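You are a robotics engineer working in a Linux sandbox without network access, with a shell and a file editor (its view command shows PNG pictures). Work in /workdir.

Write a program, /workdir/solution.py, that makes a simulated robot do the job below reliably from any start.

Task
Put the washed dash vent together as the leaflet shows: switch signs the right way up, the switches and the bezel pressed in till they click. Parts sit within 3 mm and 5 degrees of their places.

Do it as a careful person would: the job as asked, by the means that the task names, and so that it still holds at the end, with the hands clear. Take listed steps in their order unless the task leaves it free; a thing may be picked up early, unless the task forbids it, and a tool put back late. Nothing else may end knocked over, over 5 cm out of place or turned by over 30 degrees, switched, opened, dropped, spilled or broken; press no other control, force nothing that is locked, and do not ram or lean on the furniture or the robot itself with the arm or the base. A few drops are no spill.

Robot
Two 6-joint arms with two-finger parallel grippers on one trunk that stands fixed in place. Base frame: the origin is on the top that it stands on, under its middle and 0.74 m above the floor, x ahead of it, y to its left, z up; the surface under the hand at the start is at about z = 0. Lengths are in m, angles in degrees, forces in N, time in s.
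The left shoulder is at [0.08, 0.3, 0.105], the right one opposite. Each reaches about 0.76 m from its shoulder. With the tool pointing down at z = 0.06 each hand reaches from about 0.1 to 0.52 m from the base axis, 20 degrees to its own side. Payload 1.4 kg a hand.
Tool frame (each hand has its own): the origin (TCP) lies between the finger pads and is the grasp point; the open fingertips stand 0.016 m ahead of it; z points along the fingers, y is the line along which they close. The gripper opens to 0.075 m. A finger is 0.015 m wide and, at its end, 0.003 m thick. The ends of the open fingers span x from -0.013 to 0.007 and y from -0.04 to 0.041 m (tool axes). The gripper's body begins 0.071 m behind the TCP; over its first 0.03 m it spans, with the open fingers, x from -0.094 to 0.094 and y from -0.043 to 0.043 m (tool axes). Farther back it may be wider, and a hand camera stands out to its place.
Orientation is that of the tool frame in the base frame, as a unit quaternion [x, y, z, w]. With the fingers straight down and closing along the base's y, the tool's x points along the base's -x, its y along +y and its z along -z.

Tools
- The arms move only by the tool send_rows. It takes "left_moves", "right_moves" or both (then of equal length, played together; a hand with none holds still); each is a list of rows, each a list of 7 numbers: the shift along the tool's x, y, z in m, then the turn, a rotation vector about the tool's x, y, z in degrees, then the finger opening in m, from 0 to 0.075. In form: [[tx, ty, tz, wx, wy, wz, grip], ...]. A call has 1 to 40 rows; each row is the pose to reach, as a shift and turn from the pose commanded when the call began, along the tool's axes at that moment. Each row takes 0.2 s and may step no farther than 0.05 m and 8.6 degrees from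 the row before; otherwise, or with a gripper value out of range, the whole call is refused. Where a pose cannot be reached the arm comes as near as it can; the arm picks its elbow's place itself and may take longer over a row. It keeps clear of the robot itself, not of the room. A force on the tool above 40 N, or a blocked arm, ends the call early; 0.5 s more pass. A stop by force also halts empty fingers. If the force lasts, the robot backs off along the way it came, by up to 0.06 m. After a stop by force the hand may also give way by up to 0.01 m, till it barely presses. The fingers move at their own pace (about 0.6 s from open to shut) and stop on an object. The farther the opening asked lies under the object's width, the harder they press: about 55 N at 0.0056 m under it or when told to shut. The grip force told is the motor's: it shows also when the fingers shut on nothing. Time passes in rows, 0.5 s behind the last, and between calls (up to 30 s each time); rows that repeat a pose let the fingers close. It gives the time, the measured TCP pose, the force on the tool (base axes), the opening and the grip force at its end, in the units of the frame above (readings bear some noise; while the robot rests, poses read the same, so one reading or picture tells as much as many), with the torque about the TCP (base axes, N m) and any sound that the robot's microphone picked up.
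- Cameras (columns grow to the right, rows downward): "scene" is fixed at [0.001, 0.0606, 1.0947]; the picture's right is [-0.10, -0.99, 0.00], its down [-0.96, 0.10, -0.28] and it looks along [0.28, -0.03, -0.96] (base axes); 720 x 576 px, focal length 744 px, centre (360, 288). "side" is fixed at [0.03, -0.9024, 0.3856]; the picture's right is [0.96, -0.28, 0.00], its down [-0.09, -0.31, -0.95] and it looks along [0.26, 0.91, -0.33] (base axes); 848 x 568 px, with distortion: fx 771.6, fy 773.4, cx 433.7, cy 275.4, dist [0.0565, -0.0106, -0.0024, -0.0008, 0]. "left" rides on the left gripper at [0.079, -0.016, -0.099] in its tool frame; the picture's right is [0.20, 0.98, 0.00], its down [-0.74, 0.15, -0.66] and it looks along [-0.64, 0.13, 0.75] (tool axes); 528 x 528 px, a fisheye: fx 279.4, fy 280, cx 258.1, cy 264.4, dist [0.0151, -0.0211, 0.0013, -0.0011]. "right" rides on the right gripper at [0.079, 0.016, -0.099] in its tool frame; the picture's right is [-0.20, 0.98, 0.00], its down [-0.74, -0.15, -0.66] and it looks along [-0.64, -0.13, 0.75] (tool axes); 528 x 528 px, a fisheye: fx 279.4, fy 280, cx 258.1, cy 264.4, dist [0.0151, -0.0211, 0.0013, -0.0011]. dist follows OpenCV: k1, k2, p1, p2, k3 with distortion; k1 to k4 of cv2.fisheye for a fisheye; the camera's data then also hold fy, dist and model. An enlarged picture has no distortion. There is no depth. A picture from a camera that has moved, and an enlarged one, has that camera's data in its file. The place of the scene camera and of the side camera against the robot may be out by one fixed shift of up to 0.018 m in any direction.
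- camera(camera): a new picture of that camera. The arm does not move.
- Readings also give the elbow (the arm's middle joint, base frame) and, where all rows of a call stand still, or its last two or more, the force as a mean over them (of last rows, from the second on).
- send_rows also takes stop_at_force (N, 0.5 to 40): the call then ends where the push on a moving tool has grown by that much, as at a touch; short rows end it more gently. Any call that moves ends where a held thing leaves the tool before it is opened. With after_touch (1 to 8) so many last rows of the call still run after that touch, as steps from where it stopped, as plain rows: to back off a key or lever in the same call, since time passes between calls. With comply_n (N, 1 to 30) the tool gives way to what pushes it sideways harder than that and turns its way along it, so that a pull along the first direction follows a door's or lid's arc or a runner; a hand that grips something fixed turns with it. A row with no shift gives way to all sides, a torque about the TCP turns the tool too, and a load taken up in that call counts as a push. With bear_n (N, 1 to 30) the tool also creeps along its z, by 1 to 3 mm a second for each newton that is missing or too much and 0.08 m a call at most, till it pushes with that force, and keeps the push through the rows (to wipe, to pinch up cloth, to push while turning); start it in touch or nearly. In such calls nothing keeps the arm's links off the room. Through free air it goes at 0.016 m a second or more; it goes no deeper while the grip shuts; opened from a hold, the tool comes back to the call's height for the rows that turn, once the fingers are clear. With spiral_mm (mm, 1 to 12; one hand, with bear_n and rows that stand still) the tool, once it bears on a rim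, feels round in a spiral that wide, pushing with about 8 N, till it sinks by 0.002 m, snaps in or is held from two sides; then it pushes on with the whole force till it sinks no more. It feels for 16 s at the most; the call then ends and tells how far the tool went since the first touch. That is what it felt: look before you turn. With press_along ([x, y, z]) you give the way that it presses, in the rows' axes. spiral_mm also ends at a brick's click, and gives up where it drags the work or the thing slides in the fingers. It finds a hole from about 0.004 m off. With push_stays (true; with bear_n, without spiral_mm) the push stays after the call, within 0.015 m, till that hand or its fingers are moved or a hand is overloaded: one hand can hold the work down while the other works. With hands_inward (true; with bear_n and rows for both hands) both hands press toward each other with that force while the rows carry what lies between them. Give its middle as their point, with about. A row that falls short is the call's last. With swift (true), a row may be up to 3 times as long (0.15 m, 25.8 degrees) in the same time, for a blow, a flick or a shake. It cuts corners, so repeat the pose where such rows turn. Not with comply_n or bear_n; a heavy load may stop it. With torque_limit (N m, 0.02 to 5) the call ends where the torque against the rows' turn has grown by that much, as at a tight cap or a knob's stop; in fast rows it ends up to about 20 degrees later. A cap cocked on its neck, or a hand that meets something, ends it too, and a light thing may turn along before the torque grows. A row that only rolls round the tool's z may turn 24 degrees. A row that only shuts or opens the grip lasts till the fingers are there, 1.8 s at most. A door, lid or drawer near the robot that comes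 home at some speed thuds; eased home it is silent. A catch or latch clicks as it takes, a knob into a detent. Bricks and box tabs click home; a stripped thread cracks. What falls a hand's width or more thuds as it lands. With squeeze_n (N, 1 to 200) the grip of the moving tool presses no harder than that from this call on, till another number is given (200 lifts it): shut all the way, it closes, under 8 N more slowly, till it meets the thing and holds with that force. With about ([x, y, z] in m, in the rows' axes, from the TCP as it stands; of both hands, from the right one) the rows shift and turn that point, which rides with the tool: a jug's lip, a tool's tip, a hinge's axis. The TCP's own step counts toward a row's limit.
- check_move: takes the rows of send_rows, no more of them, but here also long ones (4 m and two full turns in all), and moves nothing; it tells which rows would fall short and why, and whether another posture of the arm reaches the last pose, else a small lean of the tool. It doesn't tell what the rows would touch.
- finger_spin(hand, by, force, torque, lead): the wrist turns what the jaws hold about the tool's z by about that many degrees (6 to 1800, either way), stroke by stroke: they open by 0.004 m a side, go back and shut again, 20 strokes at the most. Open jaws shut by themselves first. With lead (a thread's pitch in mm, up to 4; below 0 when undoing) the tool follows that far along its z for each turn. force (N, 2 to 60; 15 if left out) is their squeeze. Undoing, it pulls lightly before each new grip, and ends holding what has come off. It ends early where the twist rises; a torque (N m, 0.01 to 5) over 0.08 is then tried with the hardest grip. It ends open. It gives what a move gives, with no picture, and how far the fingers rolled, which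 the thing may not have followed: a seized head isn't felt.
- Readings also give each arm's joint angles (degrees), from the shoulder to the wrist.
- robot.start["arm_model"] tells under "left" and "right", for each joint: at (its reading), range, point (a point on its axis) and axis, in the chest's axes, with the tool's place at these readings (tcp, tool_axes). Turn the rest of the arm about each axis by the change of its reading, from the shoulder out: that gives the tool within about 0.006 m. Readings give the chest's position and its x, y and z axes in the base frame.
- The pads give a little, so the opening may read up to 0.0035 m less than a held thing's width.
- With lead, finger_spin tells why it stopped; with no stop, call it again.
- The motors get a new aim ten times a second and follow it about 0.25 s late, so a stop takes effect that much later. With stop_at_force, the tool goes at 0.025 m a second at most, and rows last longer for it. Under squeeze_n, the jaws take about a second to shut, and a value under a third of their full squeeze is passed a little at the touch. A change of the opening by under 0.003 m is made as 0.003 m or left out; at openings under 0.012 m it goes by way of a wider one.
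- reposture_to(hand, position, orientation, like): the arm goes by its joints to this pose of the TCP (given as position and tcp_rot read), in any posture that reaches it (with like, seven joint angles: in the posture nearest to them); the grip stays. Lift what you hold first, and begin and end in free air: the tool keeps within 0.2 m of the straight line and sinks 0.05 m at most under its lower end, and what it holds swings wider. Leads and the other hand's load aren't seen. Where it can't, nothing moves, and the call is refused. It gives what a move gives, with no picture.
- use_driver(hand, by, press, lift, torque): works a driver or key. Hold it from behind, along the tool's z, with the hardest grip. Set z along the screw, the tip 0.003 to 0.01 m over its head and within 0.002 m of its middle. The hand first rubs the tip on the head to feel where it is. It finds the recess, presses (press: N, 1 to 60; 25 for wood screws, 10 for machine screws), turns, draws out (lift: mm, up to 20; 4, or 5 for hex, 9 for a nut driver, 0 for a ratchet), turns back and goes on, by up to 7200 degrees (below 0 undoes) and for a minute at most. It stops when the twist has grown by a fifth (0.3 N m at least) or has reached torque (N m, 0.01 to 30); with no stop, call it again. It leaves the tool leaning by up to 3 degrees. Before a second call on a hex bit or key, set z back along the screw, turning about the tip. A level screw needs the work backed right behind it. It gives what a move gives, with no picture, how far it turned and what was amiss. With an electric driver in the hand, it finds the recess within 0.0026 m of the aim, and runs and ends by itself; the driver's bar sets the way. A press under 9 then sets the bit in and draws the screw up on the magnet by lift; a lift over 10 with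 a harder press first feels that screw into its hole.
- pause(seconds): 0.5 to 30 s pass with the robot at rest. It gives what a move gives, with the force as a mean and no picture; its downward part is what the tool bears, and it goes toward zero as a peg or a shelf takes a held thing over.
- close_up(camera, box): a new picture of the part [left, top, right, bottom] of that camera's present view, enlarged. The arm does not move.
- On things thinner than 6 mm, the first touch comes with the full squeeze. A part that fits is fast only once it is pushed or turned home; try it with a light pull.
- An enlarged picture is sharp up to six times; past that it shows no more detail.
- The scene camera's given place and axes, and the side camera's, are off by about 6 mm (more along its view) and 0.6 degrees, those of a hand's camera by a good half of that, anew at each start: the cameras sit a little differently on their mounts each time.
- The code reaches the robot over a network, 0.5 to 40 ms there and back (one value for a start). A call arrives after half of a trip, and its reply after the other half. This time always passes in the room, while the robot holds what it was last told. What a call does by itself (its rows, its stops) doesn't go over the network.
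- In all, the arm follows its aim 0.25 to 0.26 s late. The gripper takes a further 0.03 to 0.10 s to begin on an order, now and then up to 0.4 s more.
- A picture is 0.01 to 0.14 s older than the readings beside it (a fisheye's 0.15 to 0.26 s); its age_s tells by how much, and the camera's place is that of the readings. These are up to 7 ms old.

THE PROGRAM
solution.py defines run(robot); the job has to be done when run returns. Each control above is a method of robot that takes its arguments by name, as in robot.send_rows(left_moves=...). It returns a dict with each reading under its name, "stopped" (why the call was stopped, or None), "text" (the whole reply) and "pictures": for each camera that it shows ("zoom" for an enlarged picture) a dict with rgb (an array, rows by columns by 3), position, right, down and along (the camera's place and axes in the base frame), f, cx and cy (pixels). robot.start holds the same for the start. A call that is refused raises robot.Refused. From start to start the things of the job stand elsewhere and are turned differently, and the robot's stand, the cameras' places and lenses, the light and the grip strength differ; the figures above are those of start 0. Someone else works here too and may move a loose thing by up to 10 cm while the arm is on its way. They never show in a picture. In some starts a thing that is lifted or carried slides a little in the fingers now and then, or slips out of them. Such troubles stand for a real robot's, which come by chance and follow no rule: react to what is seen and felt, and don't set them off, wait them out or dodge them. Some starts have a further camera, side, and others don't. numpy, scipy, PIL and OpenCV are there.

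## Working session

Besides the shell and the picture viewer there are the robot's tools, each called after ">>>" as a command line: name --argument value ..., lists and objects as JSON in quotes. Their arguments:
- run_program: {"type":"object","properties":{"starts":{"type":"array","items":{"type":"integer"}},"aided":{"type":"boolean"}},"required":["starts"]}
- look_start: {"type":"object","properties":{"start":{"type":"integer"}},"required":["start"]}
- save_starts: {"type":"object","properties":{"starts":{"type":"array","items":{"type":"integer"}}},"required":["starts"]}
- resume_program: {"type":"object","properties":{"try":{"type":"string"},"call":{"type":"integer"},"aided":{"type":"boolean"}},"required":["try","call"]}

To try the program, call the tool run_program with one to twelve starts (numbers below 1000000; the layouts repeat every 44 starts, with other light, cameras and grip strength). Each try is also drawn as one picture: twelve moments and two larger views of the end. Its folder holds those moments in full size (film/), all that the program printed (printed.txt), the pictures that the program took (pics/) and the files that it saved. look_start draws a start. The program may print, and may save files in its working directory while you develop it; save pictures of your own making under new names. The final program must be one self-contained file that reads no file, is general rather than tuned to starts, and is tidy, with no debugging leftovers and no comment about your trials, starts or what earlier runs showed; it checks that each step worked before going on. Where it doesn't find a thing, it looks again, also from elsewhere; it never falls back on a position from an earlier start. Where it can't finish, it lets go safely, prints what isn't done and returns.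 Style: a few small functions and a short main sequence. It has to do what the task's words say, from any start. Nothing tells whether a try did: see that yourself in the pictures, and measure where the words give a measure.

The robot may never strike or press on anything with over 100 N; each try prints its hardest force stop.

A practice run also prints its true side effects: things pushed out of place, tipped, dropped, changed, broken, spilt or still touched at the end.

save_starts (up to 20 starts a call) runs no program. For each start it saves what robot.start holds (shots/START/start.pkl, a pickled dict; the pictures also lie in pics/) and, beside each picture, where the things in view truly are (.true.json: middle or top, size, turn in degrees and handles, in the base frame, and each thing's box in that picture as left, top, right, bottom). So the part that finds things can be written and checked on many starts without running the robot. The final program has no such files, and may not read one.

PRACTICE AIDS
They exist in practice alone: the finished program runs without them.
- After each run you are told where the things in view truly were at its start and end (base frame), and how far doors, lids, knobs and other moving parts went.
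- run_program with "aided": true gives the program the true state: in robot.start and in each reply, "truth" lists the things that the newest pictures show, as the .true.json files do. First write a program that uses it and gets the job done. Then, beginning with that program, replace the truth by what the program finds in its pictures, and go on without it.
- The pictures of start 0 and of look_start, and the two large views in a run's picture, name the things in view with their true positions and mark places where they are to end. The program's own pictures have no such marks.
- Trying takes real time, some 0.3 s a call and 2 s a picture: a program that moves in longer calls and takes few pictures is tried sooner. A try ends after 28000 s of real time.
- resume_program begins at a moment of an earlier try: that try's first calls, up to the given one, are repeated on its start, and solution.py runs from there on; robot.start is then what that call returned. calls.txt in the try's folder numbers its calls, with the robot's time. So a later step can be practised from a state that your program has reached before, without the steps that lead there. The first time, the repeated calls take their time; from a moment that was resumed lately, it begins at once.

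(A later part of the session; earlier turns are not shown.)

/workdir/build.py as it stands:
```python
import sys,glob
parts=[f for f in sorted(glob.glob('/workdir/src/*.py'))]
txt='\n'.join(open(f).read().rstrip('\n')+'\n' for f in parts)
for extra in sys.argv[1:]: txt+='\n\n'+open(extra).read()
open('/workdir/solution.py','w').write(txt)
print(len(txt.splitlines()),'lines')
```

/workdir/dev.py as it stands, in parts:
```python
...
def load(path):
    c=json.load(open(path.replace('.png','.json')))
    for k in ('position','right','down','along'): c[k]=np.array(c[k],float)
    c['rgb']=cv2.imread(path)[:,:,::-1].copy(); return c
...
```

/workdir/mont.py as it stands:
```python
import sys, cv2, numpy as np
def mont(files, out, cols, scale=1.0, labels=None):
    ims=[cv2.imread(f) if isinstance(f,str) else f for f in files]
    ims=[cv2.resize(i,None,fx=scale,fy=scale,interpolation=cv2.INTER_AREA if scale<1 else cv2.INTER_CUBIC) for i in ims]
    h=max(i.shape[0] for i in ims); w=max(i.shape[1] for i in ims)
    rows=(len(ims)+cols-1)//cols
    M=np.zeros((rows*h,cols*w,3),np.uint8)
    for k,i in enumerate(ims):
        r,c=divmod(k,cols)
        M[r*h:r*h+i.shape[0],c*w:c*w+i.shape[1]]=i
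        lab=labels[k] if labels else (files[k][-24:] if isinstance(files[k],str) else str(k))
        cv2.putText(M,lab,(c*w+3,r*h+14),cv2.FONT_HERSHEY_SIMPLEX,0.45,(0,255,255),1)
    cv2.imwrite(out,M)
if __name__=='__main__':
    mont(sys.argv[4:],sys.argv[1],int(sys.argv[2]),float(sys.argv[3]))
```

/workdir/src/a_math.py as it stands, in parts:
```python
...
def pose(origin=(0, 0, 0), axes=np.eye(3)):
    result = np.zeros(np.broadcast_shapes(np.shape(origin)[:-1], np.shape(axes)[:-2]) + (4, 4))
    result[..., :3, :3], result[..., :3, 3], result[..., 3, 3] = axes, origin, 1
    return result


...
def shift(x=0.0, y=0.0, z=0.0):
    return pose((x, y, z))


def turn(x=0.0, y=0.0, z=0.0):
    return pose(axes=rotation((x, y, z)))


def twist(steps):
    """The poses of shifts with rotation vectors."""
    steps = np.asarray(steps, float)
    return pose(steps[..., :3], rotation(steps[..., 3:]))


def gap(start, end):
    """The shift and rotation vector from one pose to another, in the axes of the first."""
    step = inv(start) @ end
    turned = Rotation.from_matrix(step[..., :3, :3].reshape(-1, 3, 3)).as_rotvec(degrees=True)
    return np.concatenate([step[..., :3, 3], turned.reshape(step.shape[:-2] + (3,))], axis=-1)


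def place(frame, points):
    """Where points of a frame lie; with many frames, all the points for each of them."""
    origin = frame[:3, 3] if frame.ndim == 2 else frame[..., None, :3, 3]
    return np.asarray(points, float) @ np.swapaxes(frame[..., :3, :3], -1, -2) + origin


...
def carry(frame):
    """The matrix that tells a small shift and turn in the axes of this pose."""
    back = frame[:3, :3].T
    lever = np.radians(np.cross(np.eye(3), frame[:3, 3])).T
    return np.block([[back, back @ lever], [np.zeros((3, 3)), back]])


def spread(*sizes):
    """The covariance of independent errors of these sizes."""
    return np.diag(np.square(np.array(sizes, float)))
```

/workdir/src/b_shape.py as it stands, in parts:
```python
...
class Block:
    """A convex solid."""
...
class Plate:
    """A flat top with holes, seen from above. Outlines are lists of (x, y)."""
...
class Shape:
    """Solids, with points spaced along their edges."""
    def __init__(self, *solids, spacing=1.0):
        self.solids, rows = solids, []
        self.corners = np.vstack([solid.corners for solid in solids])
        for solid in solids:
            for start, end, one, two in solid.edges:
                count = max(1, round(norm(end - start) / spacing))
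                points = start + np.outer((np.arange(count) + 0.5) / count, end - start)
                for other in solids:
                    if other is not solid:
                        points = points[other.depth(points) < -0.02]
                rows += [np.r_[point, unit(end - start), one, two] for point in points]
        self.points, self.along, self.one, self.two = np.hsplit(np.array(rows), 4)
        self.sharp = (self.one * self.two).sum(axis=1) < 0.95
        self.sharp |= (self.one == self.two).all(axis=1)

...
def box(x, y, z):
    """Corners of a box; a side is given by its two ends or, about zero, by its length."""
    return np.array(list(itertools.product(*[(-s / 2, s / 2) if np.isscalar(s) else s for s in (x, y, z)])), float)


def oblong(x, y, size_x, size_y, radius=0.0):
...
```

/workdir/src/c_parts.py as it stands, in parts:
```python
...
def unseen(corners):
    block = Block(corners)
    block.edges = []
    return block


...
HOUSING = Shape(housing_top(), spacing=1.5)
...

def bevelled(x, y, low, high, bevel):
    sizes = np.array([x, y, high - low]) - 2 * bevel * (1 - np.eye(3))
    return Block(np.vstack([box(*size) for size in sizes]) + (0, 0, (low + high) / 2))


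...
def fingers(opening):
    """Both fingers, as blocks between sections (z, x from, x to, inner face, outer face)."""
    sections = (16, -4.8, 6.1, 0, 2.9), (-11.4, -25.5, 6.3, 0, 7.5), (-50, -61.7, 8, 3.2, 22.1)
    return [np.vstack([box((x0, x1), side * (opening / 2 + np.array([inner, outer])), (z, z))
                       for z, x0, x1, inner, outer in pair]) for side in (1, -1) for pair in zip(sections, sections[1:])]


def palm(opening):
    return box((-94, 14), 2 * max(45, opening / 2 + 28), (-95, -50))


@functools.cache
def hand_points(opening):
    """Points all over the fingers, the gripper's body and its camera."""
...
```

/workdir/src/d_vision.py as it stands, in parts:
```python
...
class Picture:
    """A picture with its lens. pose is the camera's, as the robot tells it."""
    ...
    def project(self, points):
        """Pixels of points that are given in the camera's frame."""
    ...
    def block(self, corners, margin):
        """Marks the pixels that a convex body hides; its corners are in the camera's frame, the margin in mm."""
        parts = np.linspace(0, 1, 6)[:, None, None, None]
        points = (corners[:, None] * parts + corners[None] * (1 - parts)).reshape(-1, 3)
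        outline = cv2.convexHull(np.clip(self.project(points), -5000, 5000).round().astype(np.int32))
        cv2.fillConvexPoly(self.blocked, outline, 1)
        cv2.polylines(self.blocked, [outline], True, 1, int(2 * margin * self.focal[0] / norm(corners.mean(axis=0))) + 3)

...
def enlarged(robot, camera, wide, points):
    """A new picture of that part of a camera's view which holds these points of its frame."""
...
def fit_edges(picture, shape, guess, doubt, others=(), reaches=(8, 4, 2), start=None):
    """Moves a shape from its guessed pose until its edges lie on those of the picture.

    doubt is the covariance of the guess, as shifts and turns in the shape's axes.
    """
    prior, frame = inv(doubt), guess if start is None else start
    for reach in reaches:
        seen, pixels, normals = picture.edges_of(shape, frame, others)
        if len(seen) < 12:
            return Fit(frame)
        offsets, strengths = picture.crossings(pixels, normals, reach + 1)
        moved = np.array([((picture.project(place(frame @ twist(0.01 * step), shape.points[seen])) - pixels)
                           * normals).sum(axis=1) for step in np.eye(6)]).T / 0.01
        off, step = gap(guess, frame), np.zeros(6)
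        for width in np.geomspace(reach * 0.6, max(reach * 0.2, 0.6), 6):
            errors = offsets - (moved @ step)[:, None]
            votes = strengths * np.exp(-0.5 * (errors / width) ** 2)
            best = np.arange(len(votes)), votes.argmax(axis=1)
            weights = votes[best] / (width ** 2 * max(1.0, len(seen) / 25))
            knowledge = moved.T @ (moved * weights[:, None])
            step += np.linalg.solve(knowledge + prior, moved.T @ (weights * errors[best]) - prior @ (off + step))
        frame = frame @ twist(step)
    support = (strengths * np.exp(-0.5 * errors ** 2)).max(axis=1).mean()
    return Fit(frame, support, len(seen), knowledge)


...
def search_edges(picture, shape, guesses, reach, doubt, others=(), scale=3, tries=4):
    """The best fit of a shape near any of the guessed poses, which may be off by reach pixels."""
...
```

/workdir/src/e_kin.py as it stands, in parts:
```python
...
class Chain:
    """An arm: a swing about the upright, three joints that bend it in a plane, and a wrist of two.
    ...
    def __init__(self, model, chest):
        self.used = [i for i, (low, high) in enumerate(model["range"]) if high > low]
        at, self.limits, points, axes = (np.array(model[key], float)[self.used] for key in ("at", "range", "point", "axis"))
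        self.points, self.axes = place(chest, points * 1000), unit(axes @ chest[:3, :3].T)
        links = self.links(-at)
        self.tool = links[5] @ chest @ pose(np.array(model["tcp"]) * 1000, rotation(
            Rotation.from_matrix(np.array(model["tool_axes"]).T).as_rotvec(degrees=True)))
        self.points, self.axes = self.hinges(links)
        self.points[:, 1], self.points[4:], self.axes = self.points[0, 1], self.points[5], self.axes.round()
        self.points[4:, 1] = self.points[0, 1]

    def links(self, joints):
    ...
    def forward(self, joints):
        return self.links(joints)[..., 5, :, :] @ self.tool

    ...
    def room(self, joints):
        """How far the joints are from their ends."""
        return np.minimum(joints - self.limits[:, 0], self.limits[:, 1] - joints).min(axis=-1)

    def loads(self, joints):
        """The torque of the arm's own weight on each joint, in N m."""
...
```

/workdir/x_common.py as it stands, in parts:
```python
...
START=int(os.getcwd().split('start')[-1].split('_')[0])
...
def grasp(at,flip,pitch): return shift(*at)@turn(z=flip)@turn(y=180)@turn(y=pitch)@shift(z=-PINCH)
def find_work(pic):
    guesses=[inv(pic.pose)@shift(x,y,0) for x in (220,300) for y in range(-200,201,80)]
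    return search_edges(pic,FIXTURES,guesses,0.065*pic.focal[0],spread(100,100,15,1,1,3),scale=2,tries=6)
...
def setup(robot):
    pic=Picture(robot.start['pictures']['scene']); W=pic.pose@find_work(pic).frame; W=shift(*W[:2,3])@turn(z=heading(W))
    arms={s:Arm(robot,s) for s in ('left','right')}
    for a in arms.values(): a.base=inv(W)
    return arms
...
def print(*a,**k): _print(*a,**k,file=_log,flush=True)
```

View /workdir/v/a.png

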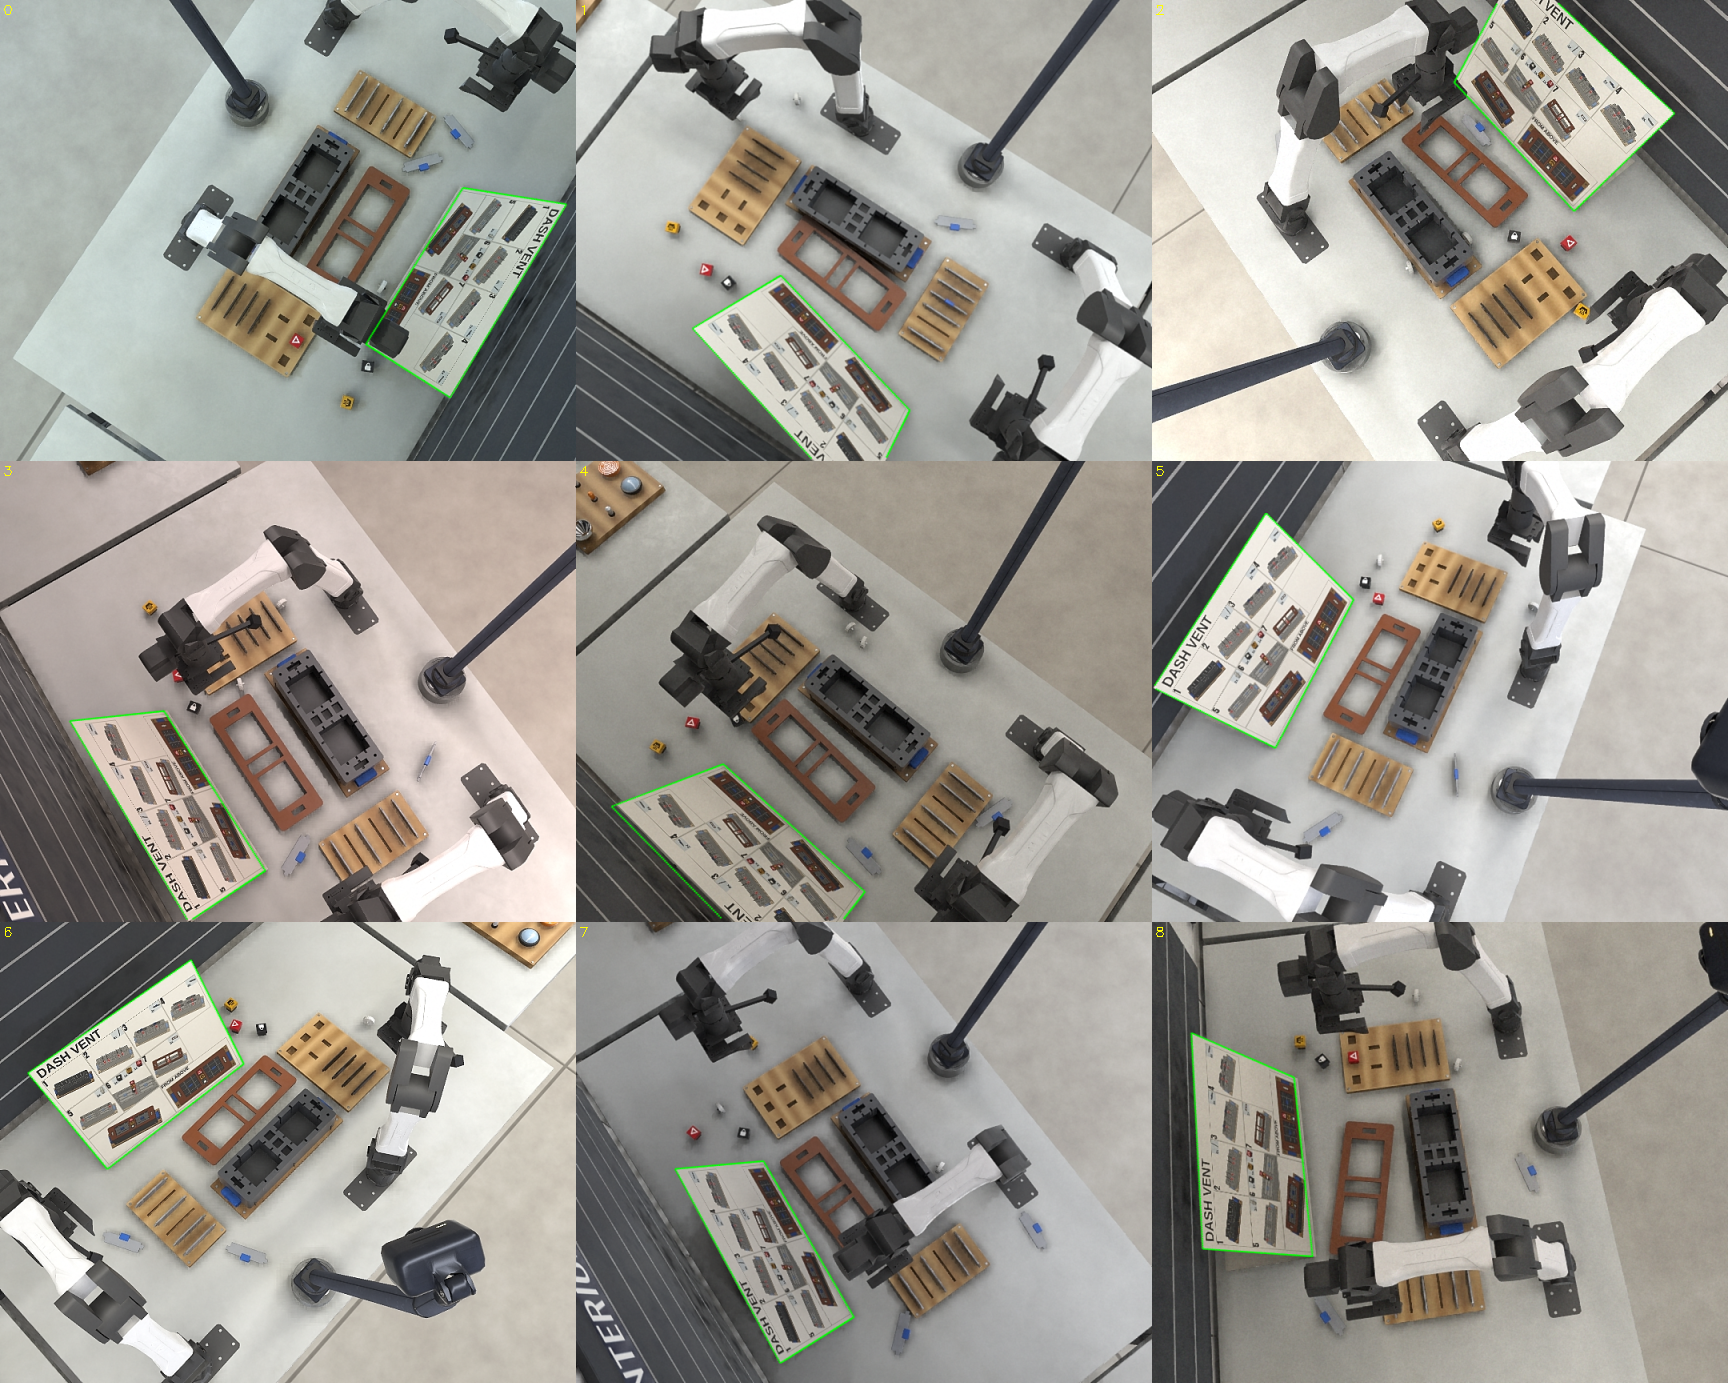

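```bash
cd /workdir; python - <<'E'
s=open('src/e_kin.py').read()
s=s.replace("""        self.points[:, 1], self.points[4:], self.axes = self.points[0, 1], self.points[5], self.axes.round()
        self.points[4:, 1] = self.points[0, 1]
""","""        self.points[4], self.axes = self.points[5], self.axes.round()
        self.points[:, 1] = self.points[0, 1]
""")
open('src/e_kin.py','w').write(s)
s=open('src/c_parts.py').read()
s=s[:s.index('@functools.cache\ndef hand_points')]+'''def hand_body(opening):
    """The gripper's slide, its motor, the camera and the camera's stalk."""
    return [palm(opening), box((-76, -12), 62, (-175, -95)), box((74, 106), 66, (-126, -95)), box((-12, 80), 40, (-135, -108))]


@functools.cache
def hand_points(opening):
    """Points along the edges of the fingers, and of the rest of the hand."""
    return [np.vstack([np.vstack([corners, Shape(Block(corners), spacing=spacing).points]) for corners in blocks])
            for blocks, spacing in ((fingers(opening), 6), (hand_body(opening), 25))]
'''
s=s.replace('''

def bevelled(''','''LEAFLET = Shape(Plate(oblong(150, 0, 300, 423), [], 0, -3), spacing=4)
LEAFLET_LEAN = 60
LEAFLET_STAND = Shape(*(unseen(box((x - 3, 200), 425, (0, 12 + min(x + 10, 150) * 1.74))) for x in range(0, 150, 10)), HOUSING.solids[0])


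def bevelled(''',1).replace(", HOUSING.solids[0])",")")
open('src/c_parts.py','w').write(s)
s=open('src/b_shape.py').read()
s=s.replace("np.hsplit(np.array(rows), 4)","np.hsplit(np.array(rows).reshape(-1, 12), 4)")
open('src/b_shape.py','w').write(s)
s=open('src/d_vision.py').read()
s=s.replace("""        moved = np.array([((picture.project(place(frame @ twist(0.01 * step), shape.points[seen])) - pixels)
                           * normals).sum(axis=1) for step in np.eye(6)]).T / 0.01
""","""        nudged = picture.project(place(frame @ twist(0.01 * np.eye(6)), shape.points[seen]))
        moved = ((nudged - pixels) * normals).sum(axis=2).T / 0.01
""")
open('src/d_vision.py','w').write(s)
E
cat > src/f_arm.py <<'E'

# ---------------------------------------------------------------- an arm

BAND = np.array([0.33, 0.65, 0.68, 0.45, 0.33, 0.42])       # how far friction lets each joint rest from its aim
SHAKE = np.array([0.6, 1.0, -1.1, 0.8, 0.5, 0.8])           # a swing that frees each joint
PLAY = np.array([0.35, 0.1, 0.1, 0.1, 0.2, 0.2])            # the share of that lag that the link adds to its motor's
LOCAL = np.array([0.15, 0.12, 0.15, 0.2, 0.2, 0.25])        # joint errors that hold only near one posture


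class Setback(Exception):
    """A step did not come out as it should."""


class Arm:
    """One arm. It learns how its true poses in the work frame differ from its readings.

    errors holds the base's and the tool's offsets, the joints' offsets, their give under weight, and local errors.
    """

    def __init__(self, robot, side):
        start = robot.start
        self.robot, self.side, self.load = robot, side, None
        self.chain = Chain(start["arm_model"][side],
                           pose(np.array(start["chest position"]) * 1000, np.array(start["chest axes"]).T))
        self.read(start)
        self.aim, self.grip, self.base = self.joints.copy(), self.opening, np.eye(4)
        self.wide = Picture(start["pictures"][side])
        self.mount = inv(self.chain.forward(self.joints)) @ self.wide.pose
        self.mount[:3, 3] = 79, np.copysign(16.3, self.mount[1, 3]), -99.8
        self.errors = np.r_[np.zeros(18), 0, 0.05, 0.1, 0.8, 0.6, 0, np.zeros(6)]
        self.doubt = spread(20, 20, 4, 0.6, 0.6, 1, 2, 2, 2, 0.4, 0.4, 0.4, 1, 1, 1, 1.5, 1.5, 2.5,
                            0.01, 0.1, 0.15, 0.3, 0.3, 0.01, *LOCAL)

    def read(self, reply):
        joints = np.array(reply[self.side + "_joint angles"])[self.chain.used]
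        told = pose(np.array(reply[self.side + "_position"]) * 1000,
                    Rotation.from_quat(reply[self.side + "_tcp_rot"]).as_matrix())
        tool = self.chain.forward(joints)
        slopes = gap(tool, self.chain.forward(joints + 0.01 * np.eye(6))) / 0.01
        self.joints = joints + np.linalg.solve(slopes @ slopes.T + 1.5 * np.eye(6), slopes @ gap(tool, told))
        self.opening, self.reply = reply[self.side + "_opening"] * 1000, reply
        self.force = np.array(reply.get(self.side + "_mean force", reply[self.side + "_ft_force"]))

    def bend(self, joints, errors):
        return errors[..., 12:18] + errors[..., 18:24] * self.chain.loads(joints) + errors[..., 24:]

    def tool_at(self, joints, errors=None):
        errors = self.errors if errors is None else errors
        chain = self.chain.forward(joints + self.bend(joints, errors))
        return twist(errors[..., :6]) @ self.base @ chain @ twist(errors[..., 6:12])

    def tool(self, errors=None):
        return self.tool_at(self.joints - PLAY * np.clip(self.aim - self.joints, -2 * BAND, 2 * BAND), errors)

    def eye(self):
        return self.tool() @ self.mount

    def solve(self, goals):
        """The joint readings at which the tool truly has these poses."""
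        joints = self.chain.solve(inv(twist(self.errors[:6]) @ self.base) @ goals @ inv(twist(self.errors[6:12])))
        return joints - self.bend(joints - self.bend(joints, self.errors), self.errors)

    def eye_slopes(self):
        """How the work frame, as the camera sees it, moves with each of the errors."""
        nudged = self.tool(self.errors + 0.01 * np.eye(len(self.errors))) @ self.mount
        return gap(inv(self.eye()), inv(nudged)).T / 0.01

    def doubt_at(self, frame):
        """The covariance of where the camera should see a pose of the work frame."""
        slopes = carry(frame) @ self.eye_slopes()
        return slopes @ self.doubt @ slopes.T

    def learn(self, fit):
        """Takes in a fit of the fixtures."""
        slopes = self.eye_slopes()
        self.doubt = inv(inv(self.doubt) + slopes.T @ fit.knowledge @ slopes)
        self.errors = self.errors + self.doubt @ slopes.T @ fit.knowledge @ gap(inv(self.eye()), fit.frame)

    def look(self, points=None, masked=True):
        """A picture of the hand's camera: the whole view, or enlarged round these points of the work frame."""
        if points is None:
            picture = Picture(self.robot.camera(camera=self.side)["pictures"][self.side])
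        else:
            picture = enlarged(self.robot, self.side, self.wide, place(inv(self.eye()), points))
        for corners in fingers(self.opening) + [palm(self.opening)] if masked else ():
            picture.block(place(inv(self.mount), corners), 0.8)
        return picture

    def find_mount(self):
        """Finds where the camera sits on the hand, from where it sees the fingers."""
        outline = Shape(*map(Block, fingers(self.opening)))
        outline.sharp[:] = False
        outline.one[outline.points[:, 2] < -49] = outline.two[outline.points[:, 2] < -49] = 0
        picture = self.look(place(self.tool(), box(10, self.opening + 30, (-40, 25))), masked=False)
        doubt = carry(inv(self.mount)) @ spread(3, 3, 3, 0.25, 0.25, 0.25) @ carry(inv(self.mount)).T
        fit = search_edges(picture, outline, [inv(self.mount)], 45, doubt, scale=2, tries=3)
        if fit.support > 0.6:
            self.mount = inv(fit.frame)
        return fit.support > 0.6

    def rows(self, path):
        steps = gap(self.chain.forward(self.aim), self.chain.forward(np.array(path))) / (1000, 1000, 1000, 1, 1, 1)
        return [[*step, self.grip / 1000] for step in steps.tolist()]

    def send(self, path, **options):
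        """Runs the aim through these joint angles and tells why it stopped, if it did."""
        before = self.joints
        for first in range(0, len(path), 40):
            piece = path[first:first + 40]
            self.read(self.robot.send_rows(**{self.side + "_moves": self.rows(piece)}, **options))
            self.aim = self.joints.copy() if self.reply["stopped"] else np.array(piece[-1])
            if self.reply["stopped"]:
                break
        kept = np.exp(-0.01 - norm(self.joints - before) / 60)
        scale = np.r_[np.ones(24), np.full(6, kept)]
        self.errors, self.doubt = self.errors * scale, self.doubt * np.outer(scale, scale)
        self.doubt[24:, 24:] += np.diag(LOCAL ** 2 * (1 - kept ** 2))
        return self.reply["stopped"]

    def spaced(self, stops, longest=42.0):
        """Joint angles that lead through the stops, in steps of the tool of up to that many mm."""
        path = []
        for start, stop in zip(stops, stops[1:]):
            tools = self.chain.forward(np.linspace(start, stop, 7))
            steps = 6 * gap(tools[:-1], tools[1:])
            count = int(np.maximum(norm(steps[:, :3], axis=1), 5.6 * norm(steps[:, 3:], axis=1)).max() / longest) + 1
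            path += list(np.linspace(start, stop, count + 1)[1:])
        return np.array(path)

    def travel(self, stops, longest=42.0):
        stopped = self.send(self.spaced([self.aim, *stops], longest))
        self.aim = np.clip(self.aim, self.joints - 1.5 * BAND, self.joints + 1.5 * BAND)
        if stopped:
            raise Setback(f"the {self.side} arm was stopped: {stopped}")

    def set_grip(self, opening, **options):
        self.grip = float(np.clip(opening, 0, 75))
        self.send([self.aim], **options)

    def glide(self, goal, step=6.0, **options):
        """Goes straight to a pose, with each joint's aim ahead by what its friction takes."""
        way = gap(self.tool(), goal)
        count = int(max(norm(way[:3]), 2 * norm(way[3:])) / step) + 1
        path = self.solve(self.tool() @ twist(np.outer(np.arange(1, count + 1) / count, way)))
        if self.chain.room(path).min() < 0.3:
            raise Setback(f"the {self.side} arm is at the end of its reach")
        lead = BAND * np.clip((path - self.joints) / 0.25, -1, 1)
        return self.send(self.spaced([self.aim, *(path + lead)]), **options)

    def settle(self, goal):
        """Comes to rest at a near pose with a dying swing, which friction can't hold short of it."""
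        swing = self.solve(goal) + np.outer(np.r_[np.linspace(1.3, 0.3, 12) * (-1) ** np.arange(12), 0], SHAKE)
        for _ in range(2):
            self.send(self.spaced([self.aim, *swing]))
            self.aim = self.joints.copy()
            if np.abs(gap(goal, self.tool())).max() < 1.5:
                break
E
cat > x_g.py <<'E'
def run(robot):
    arms=setup(robot); R,L=arms['right'],arms['left']
    for a in (R,L): a.base=np.eye(4); a.errors[:]=0
    # vane along base x, in the air between the arms, rolled by 45 degrees
    A=shift(300,0,170)@turn(x=-45)
    gr=grasp((0,0,-5.5),0,-30)@np.eye(4)
    A=shift(300,0,170)@turn(x=45)
    TR=A@grasp((0,0,-5.5),0,-20)
    TL=A@shift(-30,0,-12.5)@turn(x=-90)@grasp((0,0,3),0,-20)
    print('dirs',TR[:3,2],TL[:3,2]); print(R.solve(TR),L.solve(TL))
    R.grip=16; L.grip=25
    R.travel([R.solve(TR@shift(z=-70))]); L.travel([L.solve(TL@shift(z=-70))]); L.glide(TL,10); print('L',gap(TL,L.tool()),L.reply['stopped'])
    for dx in (60,40,20,10,0,-5,-10,-15,-20):
        T=shift(x=dx)@TR
        rows=R.rows(R.solve(np.array([T@shift(z=z) for z in (-70,-40,-20,-10,0)])))
        print(dx,robot.check_move(right_moves=rows)['text'][:400])
    print(R.glide(TR,10)); print('R',gap(TR,R.tool()),R.reply['text'][:300])
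    robot.camera(camera='side'); robot.camera(camera='right'); robot.camera(camera='left')
    for k in range(4):
        T=shift(x=-5*k-5)@TR; print(R.glide(T,3)); print('R',gap(T,R.tool()),R.force,R.reply['text'].split('left_position')[0])
    robot.camera(camera='side'); robot.camera(camera='right'); robot.camera(camera='left')
E
python build.py x_common.py x_g.py
```

```text
756 lines
```

>>> run_program --starts '[0]'

```text
start 0: the program ran to its end; ended at 14 s after 23 calls; force stops 0; side effects: none; picture: runs/014_start0/film.png
truly, at the start (base frame, m): short vane middle [0.24, -0.245, 0.016], turned -90.0 degrees; short vane middle [0.272, -0.245, 0.016], turned -90.0 degrees; short vane middle [0.304, -0.245, 0.016], turned -90.0 degrees; short vane middle [0.336, -0.245, 0.016], turned -90.0 degrees; long vane middle [0.25, 0.305, 0.017], turned -90.0 degrees; long vane middle [0.282, 0.305, 0.017], turned -90.0 degrees; long vane middle [0.346, 0.305, 0.017], turned -90.0 degrees; long vane middle [0.41, 0.305, 0.017], turned -90.0 degrees; slider vane middle [0.045, 0.116, 0.004], turned 163.0 degrees; slider vane middle [0.512, 0.361, 0.004], turned -80.0 degrees; vent thumbwheel middle [0.184, -0.027, 0.015], turned -65.0 degrees; vent thumbwheel middle [0.125, -0.254, 0.015], turned -21.0 degrees; hazard switch middle [0.491, -0.252, 0.014], turned 159.0 degrees; demister switch middle [0.302, -0.417, 0.014], turned 41.0 degrees; lock switch middle [0.431, -0.153, 0.014], turned -171.0 degrees; vent bezel middle [0.412, 0.044, 0.009], turned -89.0 degrees
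truly, at the end (base frame, m): short vane middle [0.24, -0.245, 0.016], turned -90.0 degrees; short vane middle [0.272, -0.245, 0.016], turned -90.0 degrees; short vane middle [0.304, -0.245, 0.016], turned -90.0 degrees; short vane middle [0.336, -0.245, 0.016], turned -90.0 degrees; long vane middle [0.25, 0.305, 0.017], turned -90.0 degrees; long vane middle [0.282, 0.305, 0.017], turned -90.0 degrees; long vane middle [0.346, 0.305, 0.017], turned -90.0 degrees; long vane middle [0.41, 0.305, 0.017], turned -90.0 degrees; slider vane middle [0.045, 0.116, 0.004], turned 163.0 degrees; slider vane middle [0.512, 0.361, 0.004], turned -80.0 degrees; vent thumbwheel middle [0.184, -0.027, 0.015], turned -65.0 degrees; vent thumbwheel middle [0.125, -0.254, 0.015], turned -21.0 degrees; hazard switch middle [0.491, -0.252, 0.014], turned 159.0 degrees; demister switch middle [0.302, -0.417, 0.014], turned 41.0 degrees; lock switch middle [0.431, -0.153, 0.014], turned -171.0 degrees; vent bezel middle [0.412, 0.044, 0.009], turned -89.0 degrees
```

```bash
cd /workdir; cat runs/014_start0/log.txt; ls runs/014_start0/pics; python mont.py v/a.png 3 0.75 $(ls runs/014_start0/pics/*.png | tail -6)
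```

```text
dirs [ 0.34  0.66 -0.66] [ 0.34 -0.66 -0.66]
[ 38.5   -9.28 117.44  26.12  72.12  54.45] [ 40.1  -16.73 123.85  26.81  73.27  55.61]
L [ 3.01  1.78  1.2  -0.32  0.26 -0.13] None
60 every row is in reach
40 every row is in reach
20 every row is in reach
10 every row is in reach
0 every row is in reach
-5 every row is in reach
-10 every row is in reach
-15 every row is in reach
-20 every row is in reach
None
R [ 0.7  -1.26  0.41  0.39  0.35  0.2 ] clock: 9.2
left_position: [0.2639, 0.018, 0.1672]
left_tcp_rot: [-0.067, 0.911, -0.375, 0.157]
left_ft_force: [0.4, 0.7, 2.0]
left_moment: [0.03, 0.0, -0.05]
left_opening: 0.0249
left_finger_force: 0.1
left_joint angles: [40.5, -16.7, 0.0, 124.3, 26.7, 73.5, 55.9]
left_elbow: [0.0171, 0.3357, 0.3579
None
R [-0.66  0.4  -0.63  0.08  0.04  0.11] [4.1 1.4 1.2] clock: 10.3

None
R [-1.33  1.03 -0.53  0.09 -0.11  0.12] [3.5 1.4 0.6] clock: 11.2

None
R [-5.23 -0.34  0.38  0.54 -1.13  0.29] [2.7 0.7 1.4] clock: 12.4

None
R [-6.92 -1.46  0.54  0.47 -2.05  0.72] [2.8 0.1 0.7] clock: 13.7

000_left.json
000_left.png
000_right.json
000_right.png
000_scene.json
000_scene.png
000_side.json
000_side.png
015_side.json
015_side.png
016_right.json
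016_right.png
017_left.json
017_left.png
023_side.json
023_side.png
024_right.json
024_right.png
025_left.json
025_left.png
```

View /workdir/v/a.png

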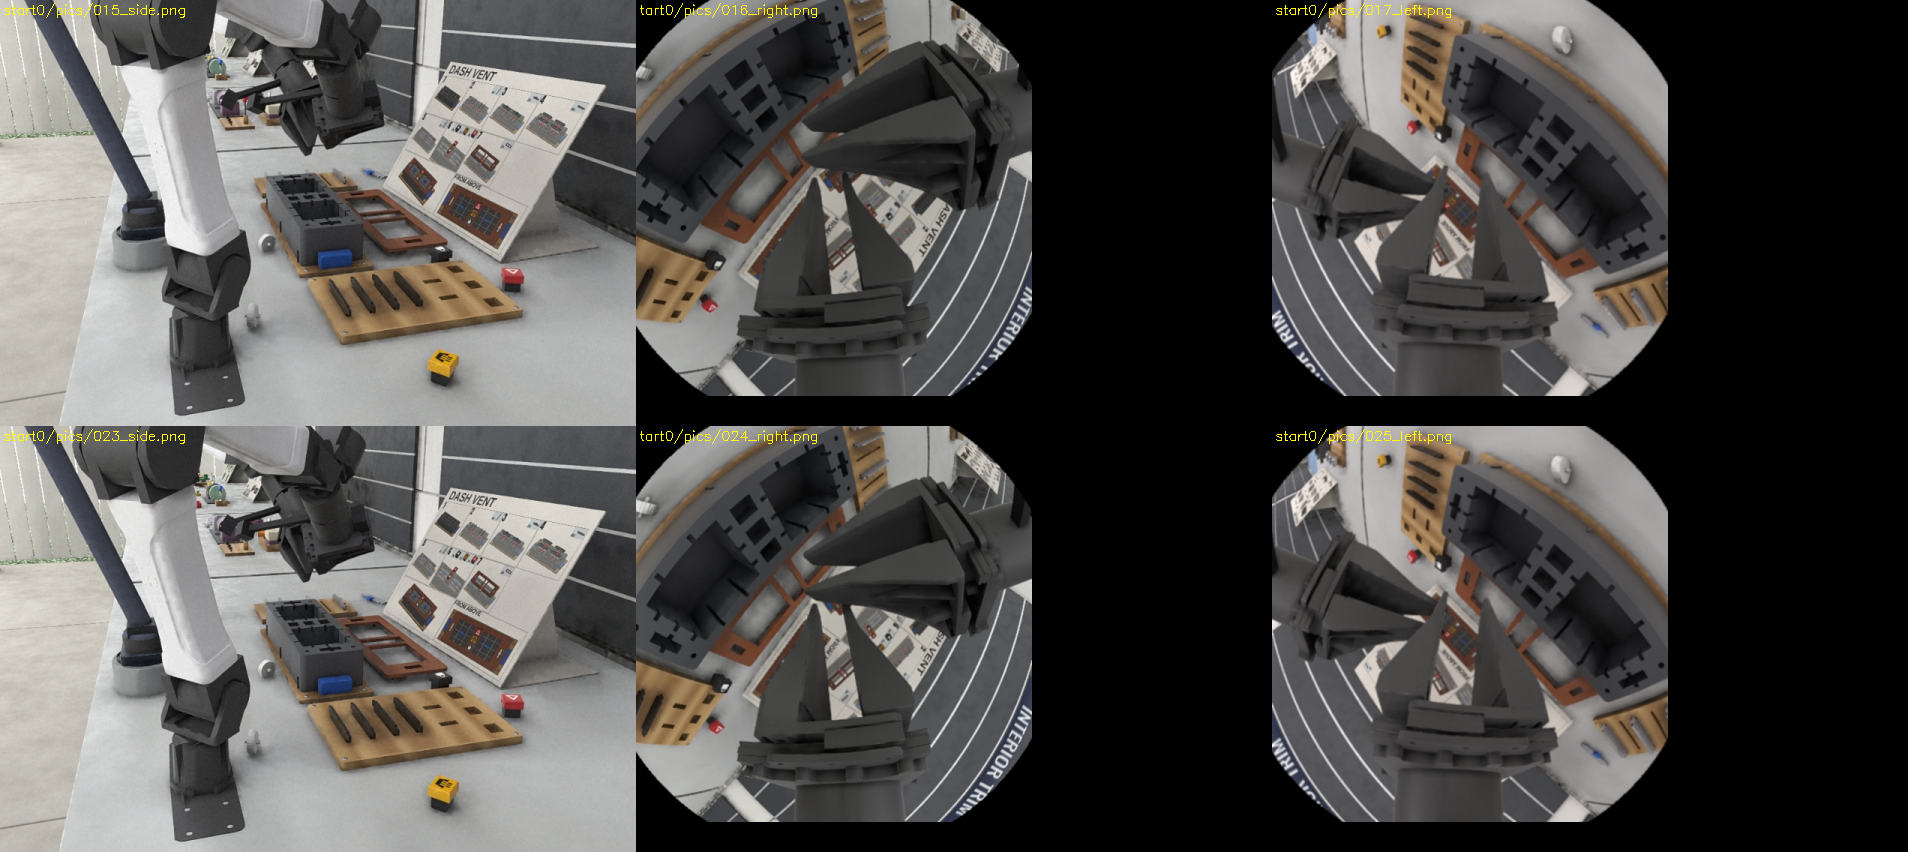

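```bash
cd /workdir; cat > x_s.py <<'E'
import glob, json
def run(robot):
    arms=setup(robot)
    for a in arms.values():
        q=np.array([a.joints[0],-15,95,70,90,a.joints[5]]); p=np.array([-125,-15,95,70,90,0.]); print(a.tool_at(p))
        a.travel([q,p])
    wide=Picture(robot.camera(camera='scene')['pictures']['scene']); F=find_work(wide).frame
    T={}
    for f in sorted(glob.glob(f'/workdir/shots/{START}/pics/*.true.json')):
        for t in json.load(open(f))['things']:
            if 'centre' in t: T[(t['name'],tuple(t['centre']))]=t
    B=arms['left'].base
    for (name,c),t in T.items():
        if name in('short vane','long vane','vent bezel'): continue
        p=place(B,np.array(c)*1000)+np.random.default_rng(1).normal(0,5,3)*(1,1,0)
        enlarged(robot,'scene',wide,place(F,p+box(120,120,20)))
    enlarged(robot,'scene',wide,place(F,np.array([100,0,20])+box(320,380,40)))
E
python build.py x_common.py x_s.py
```

```text
752 lines
```

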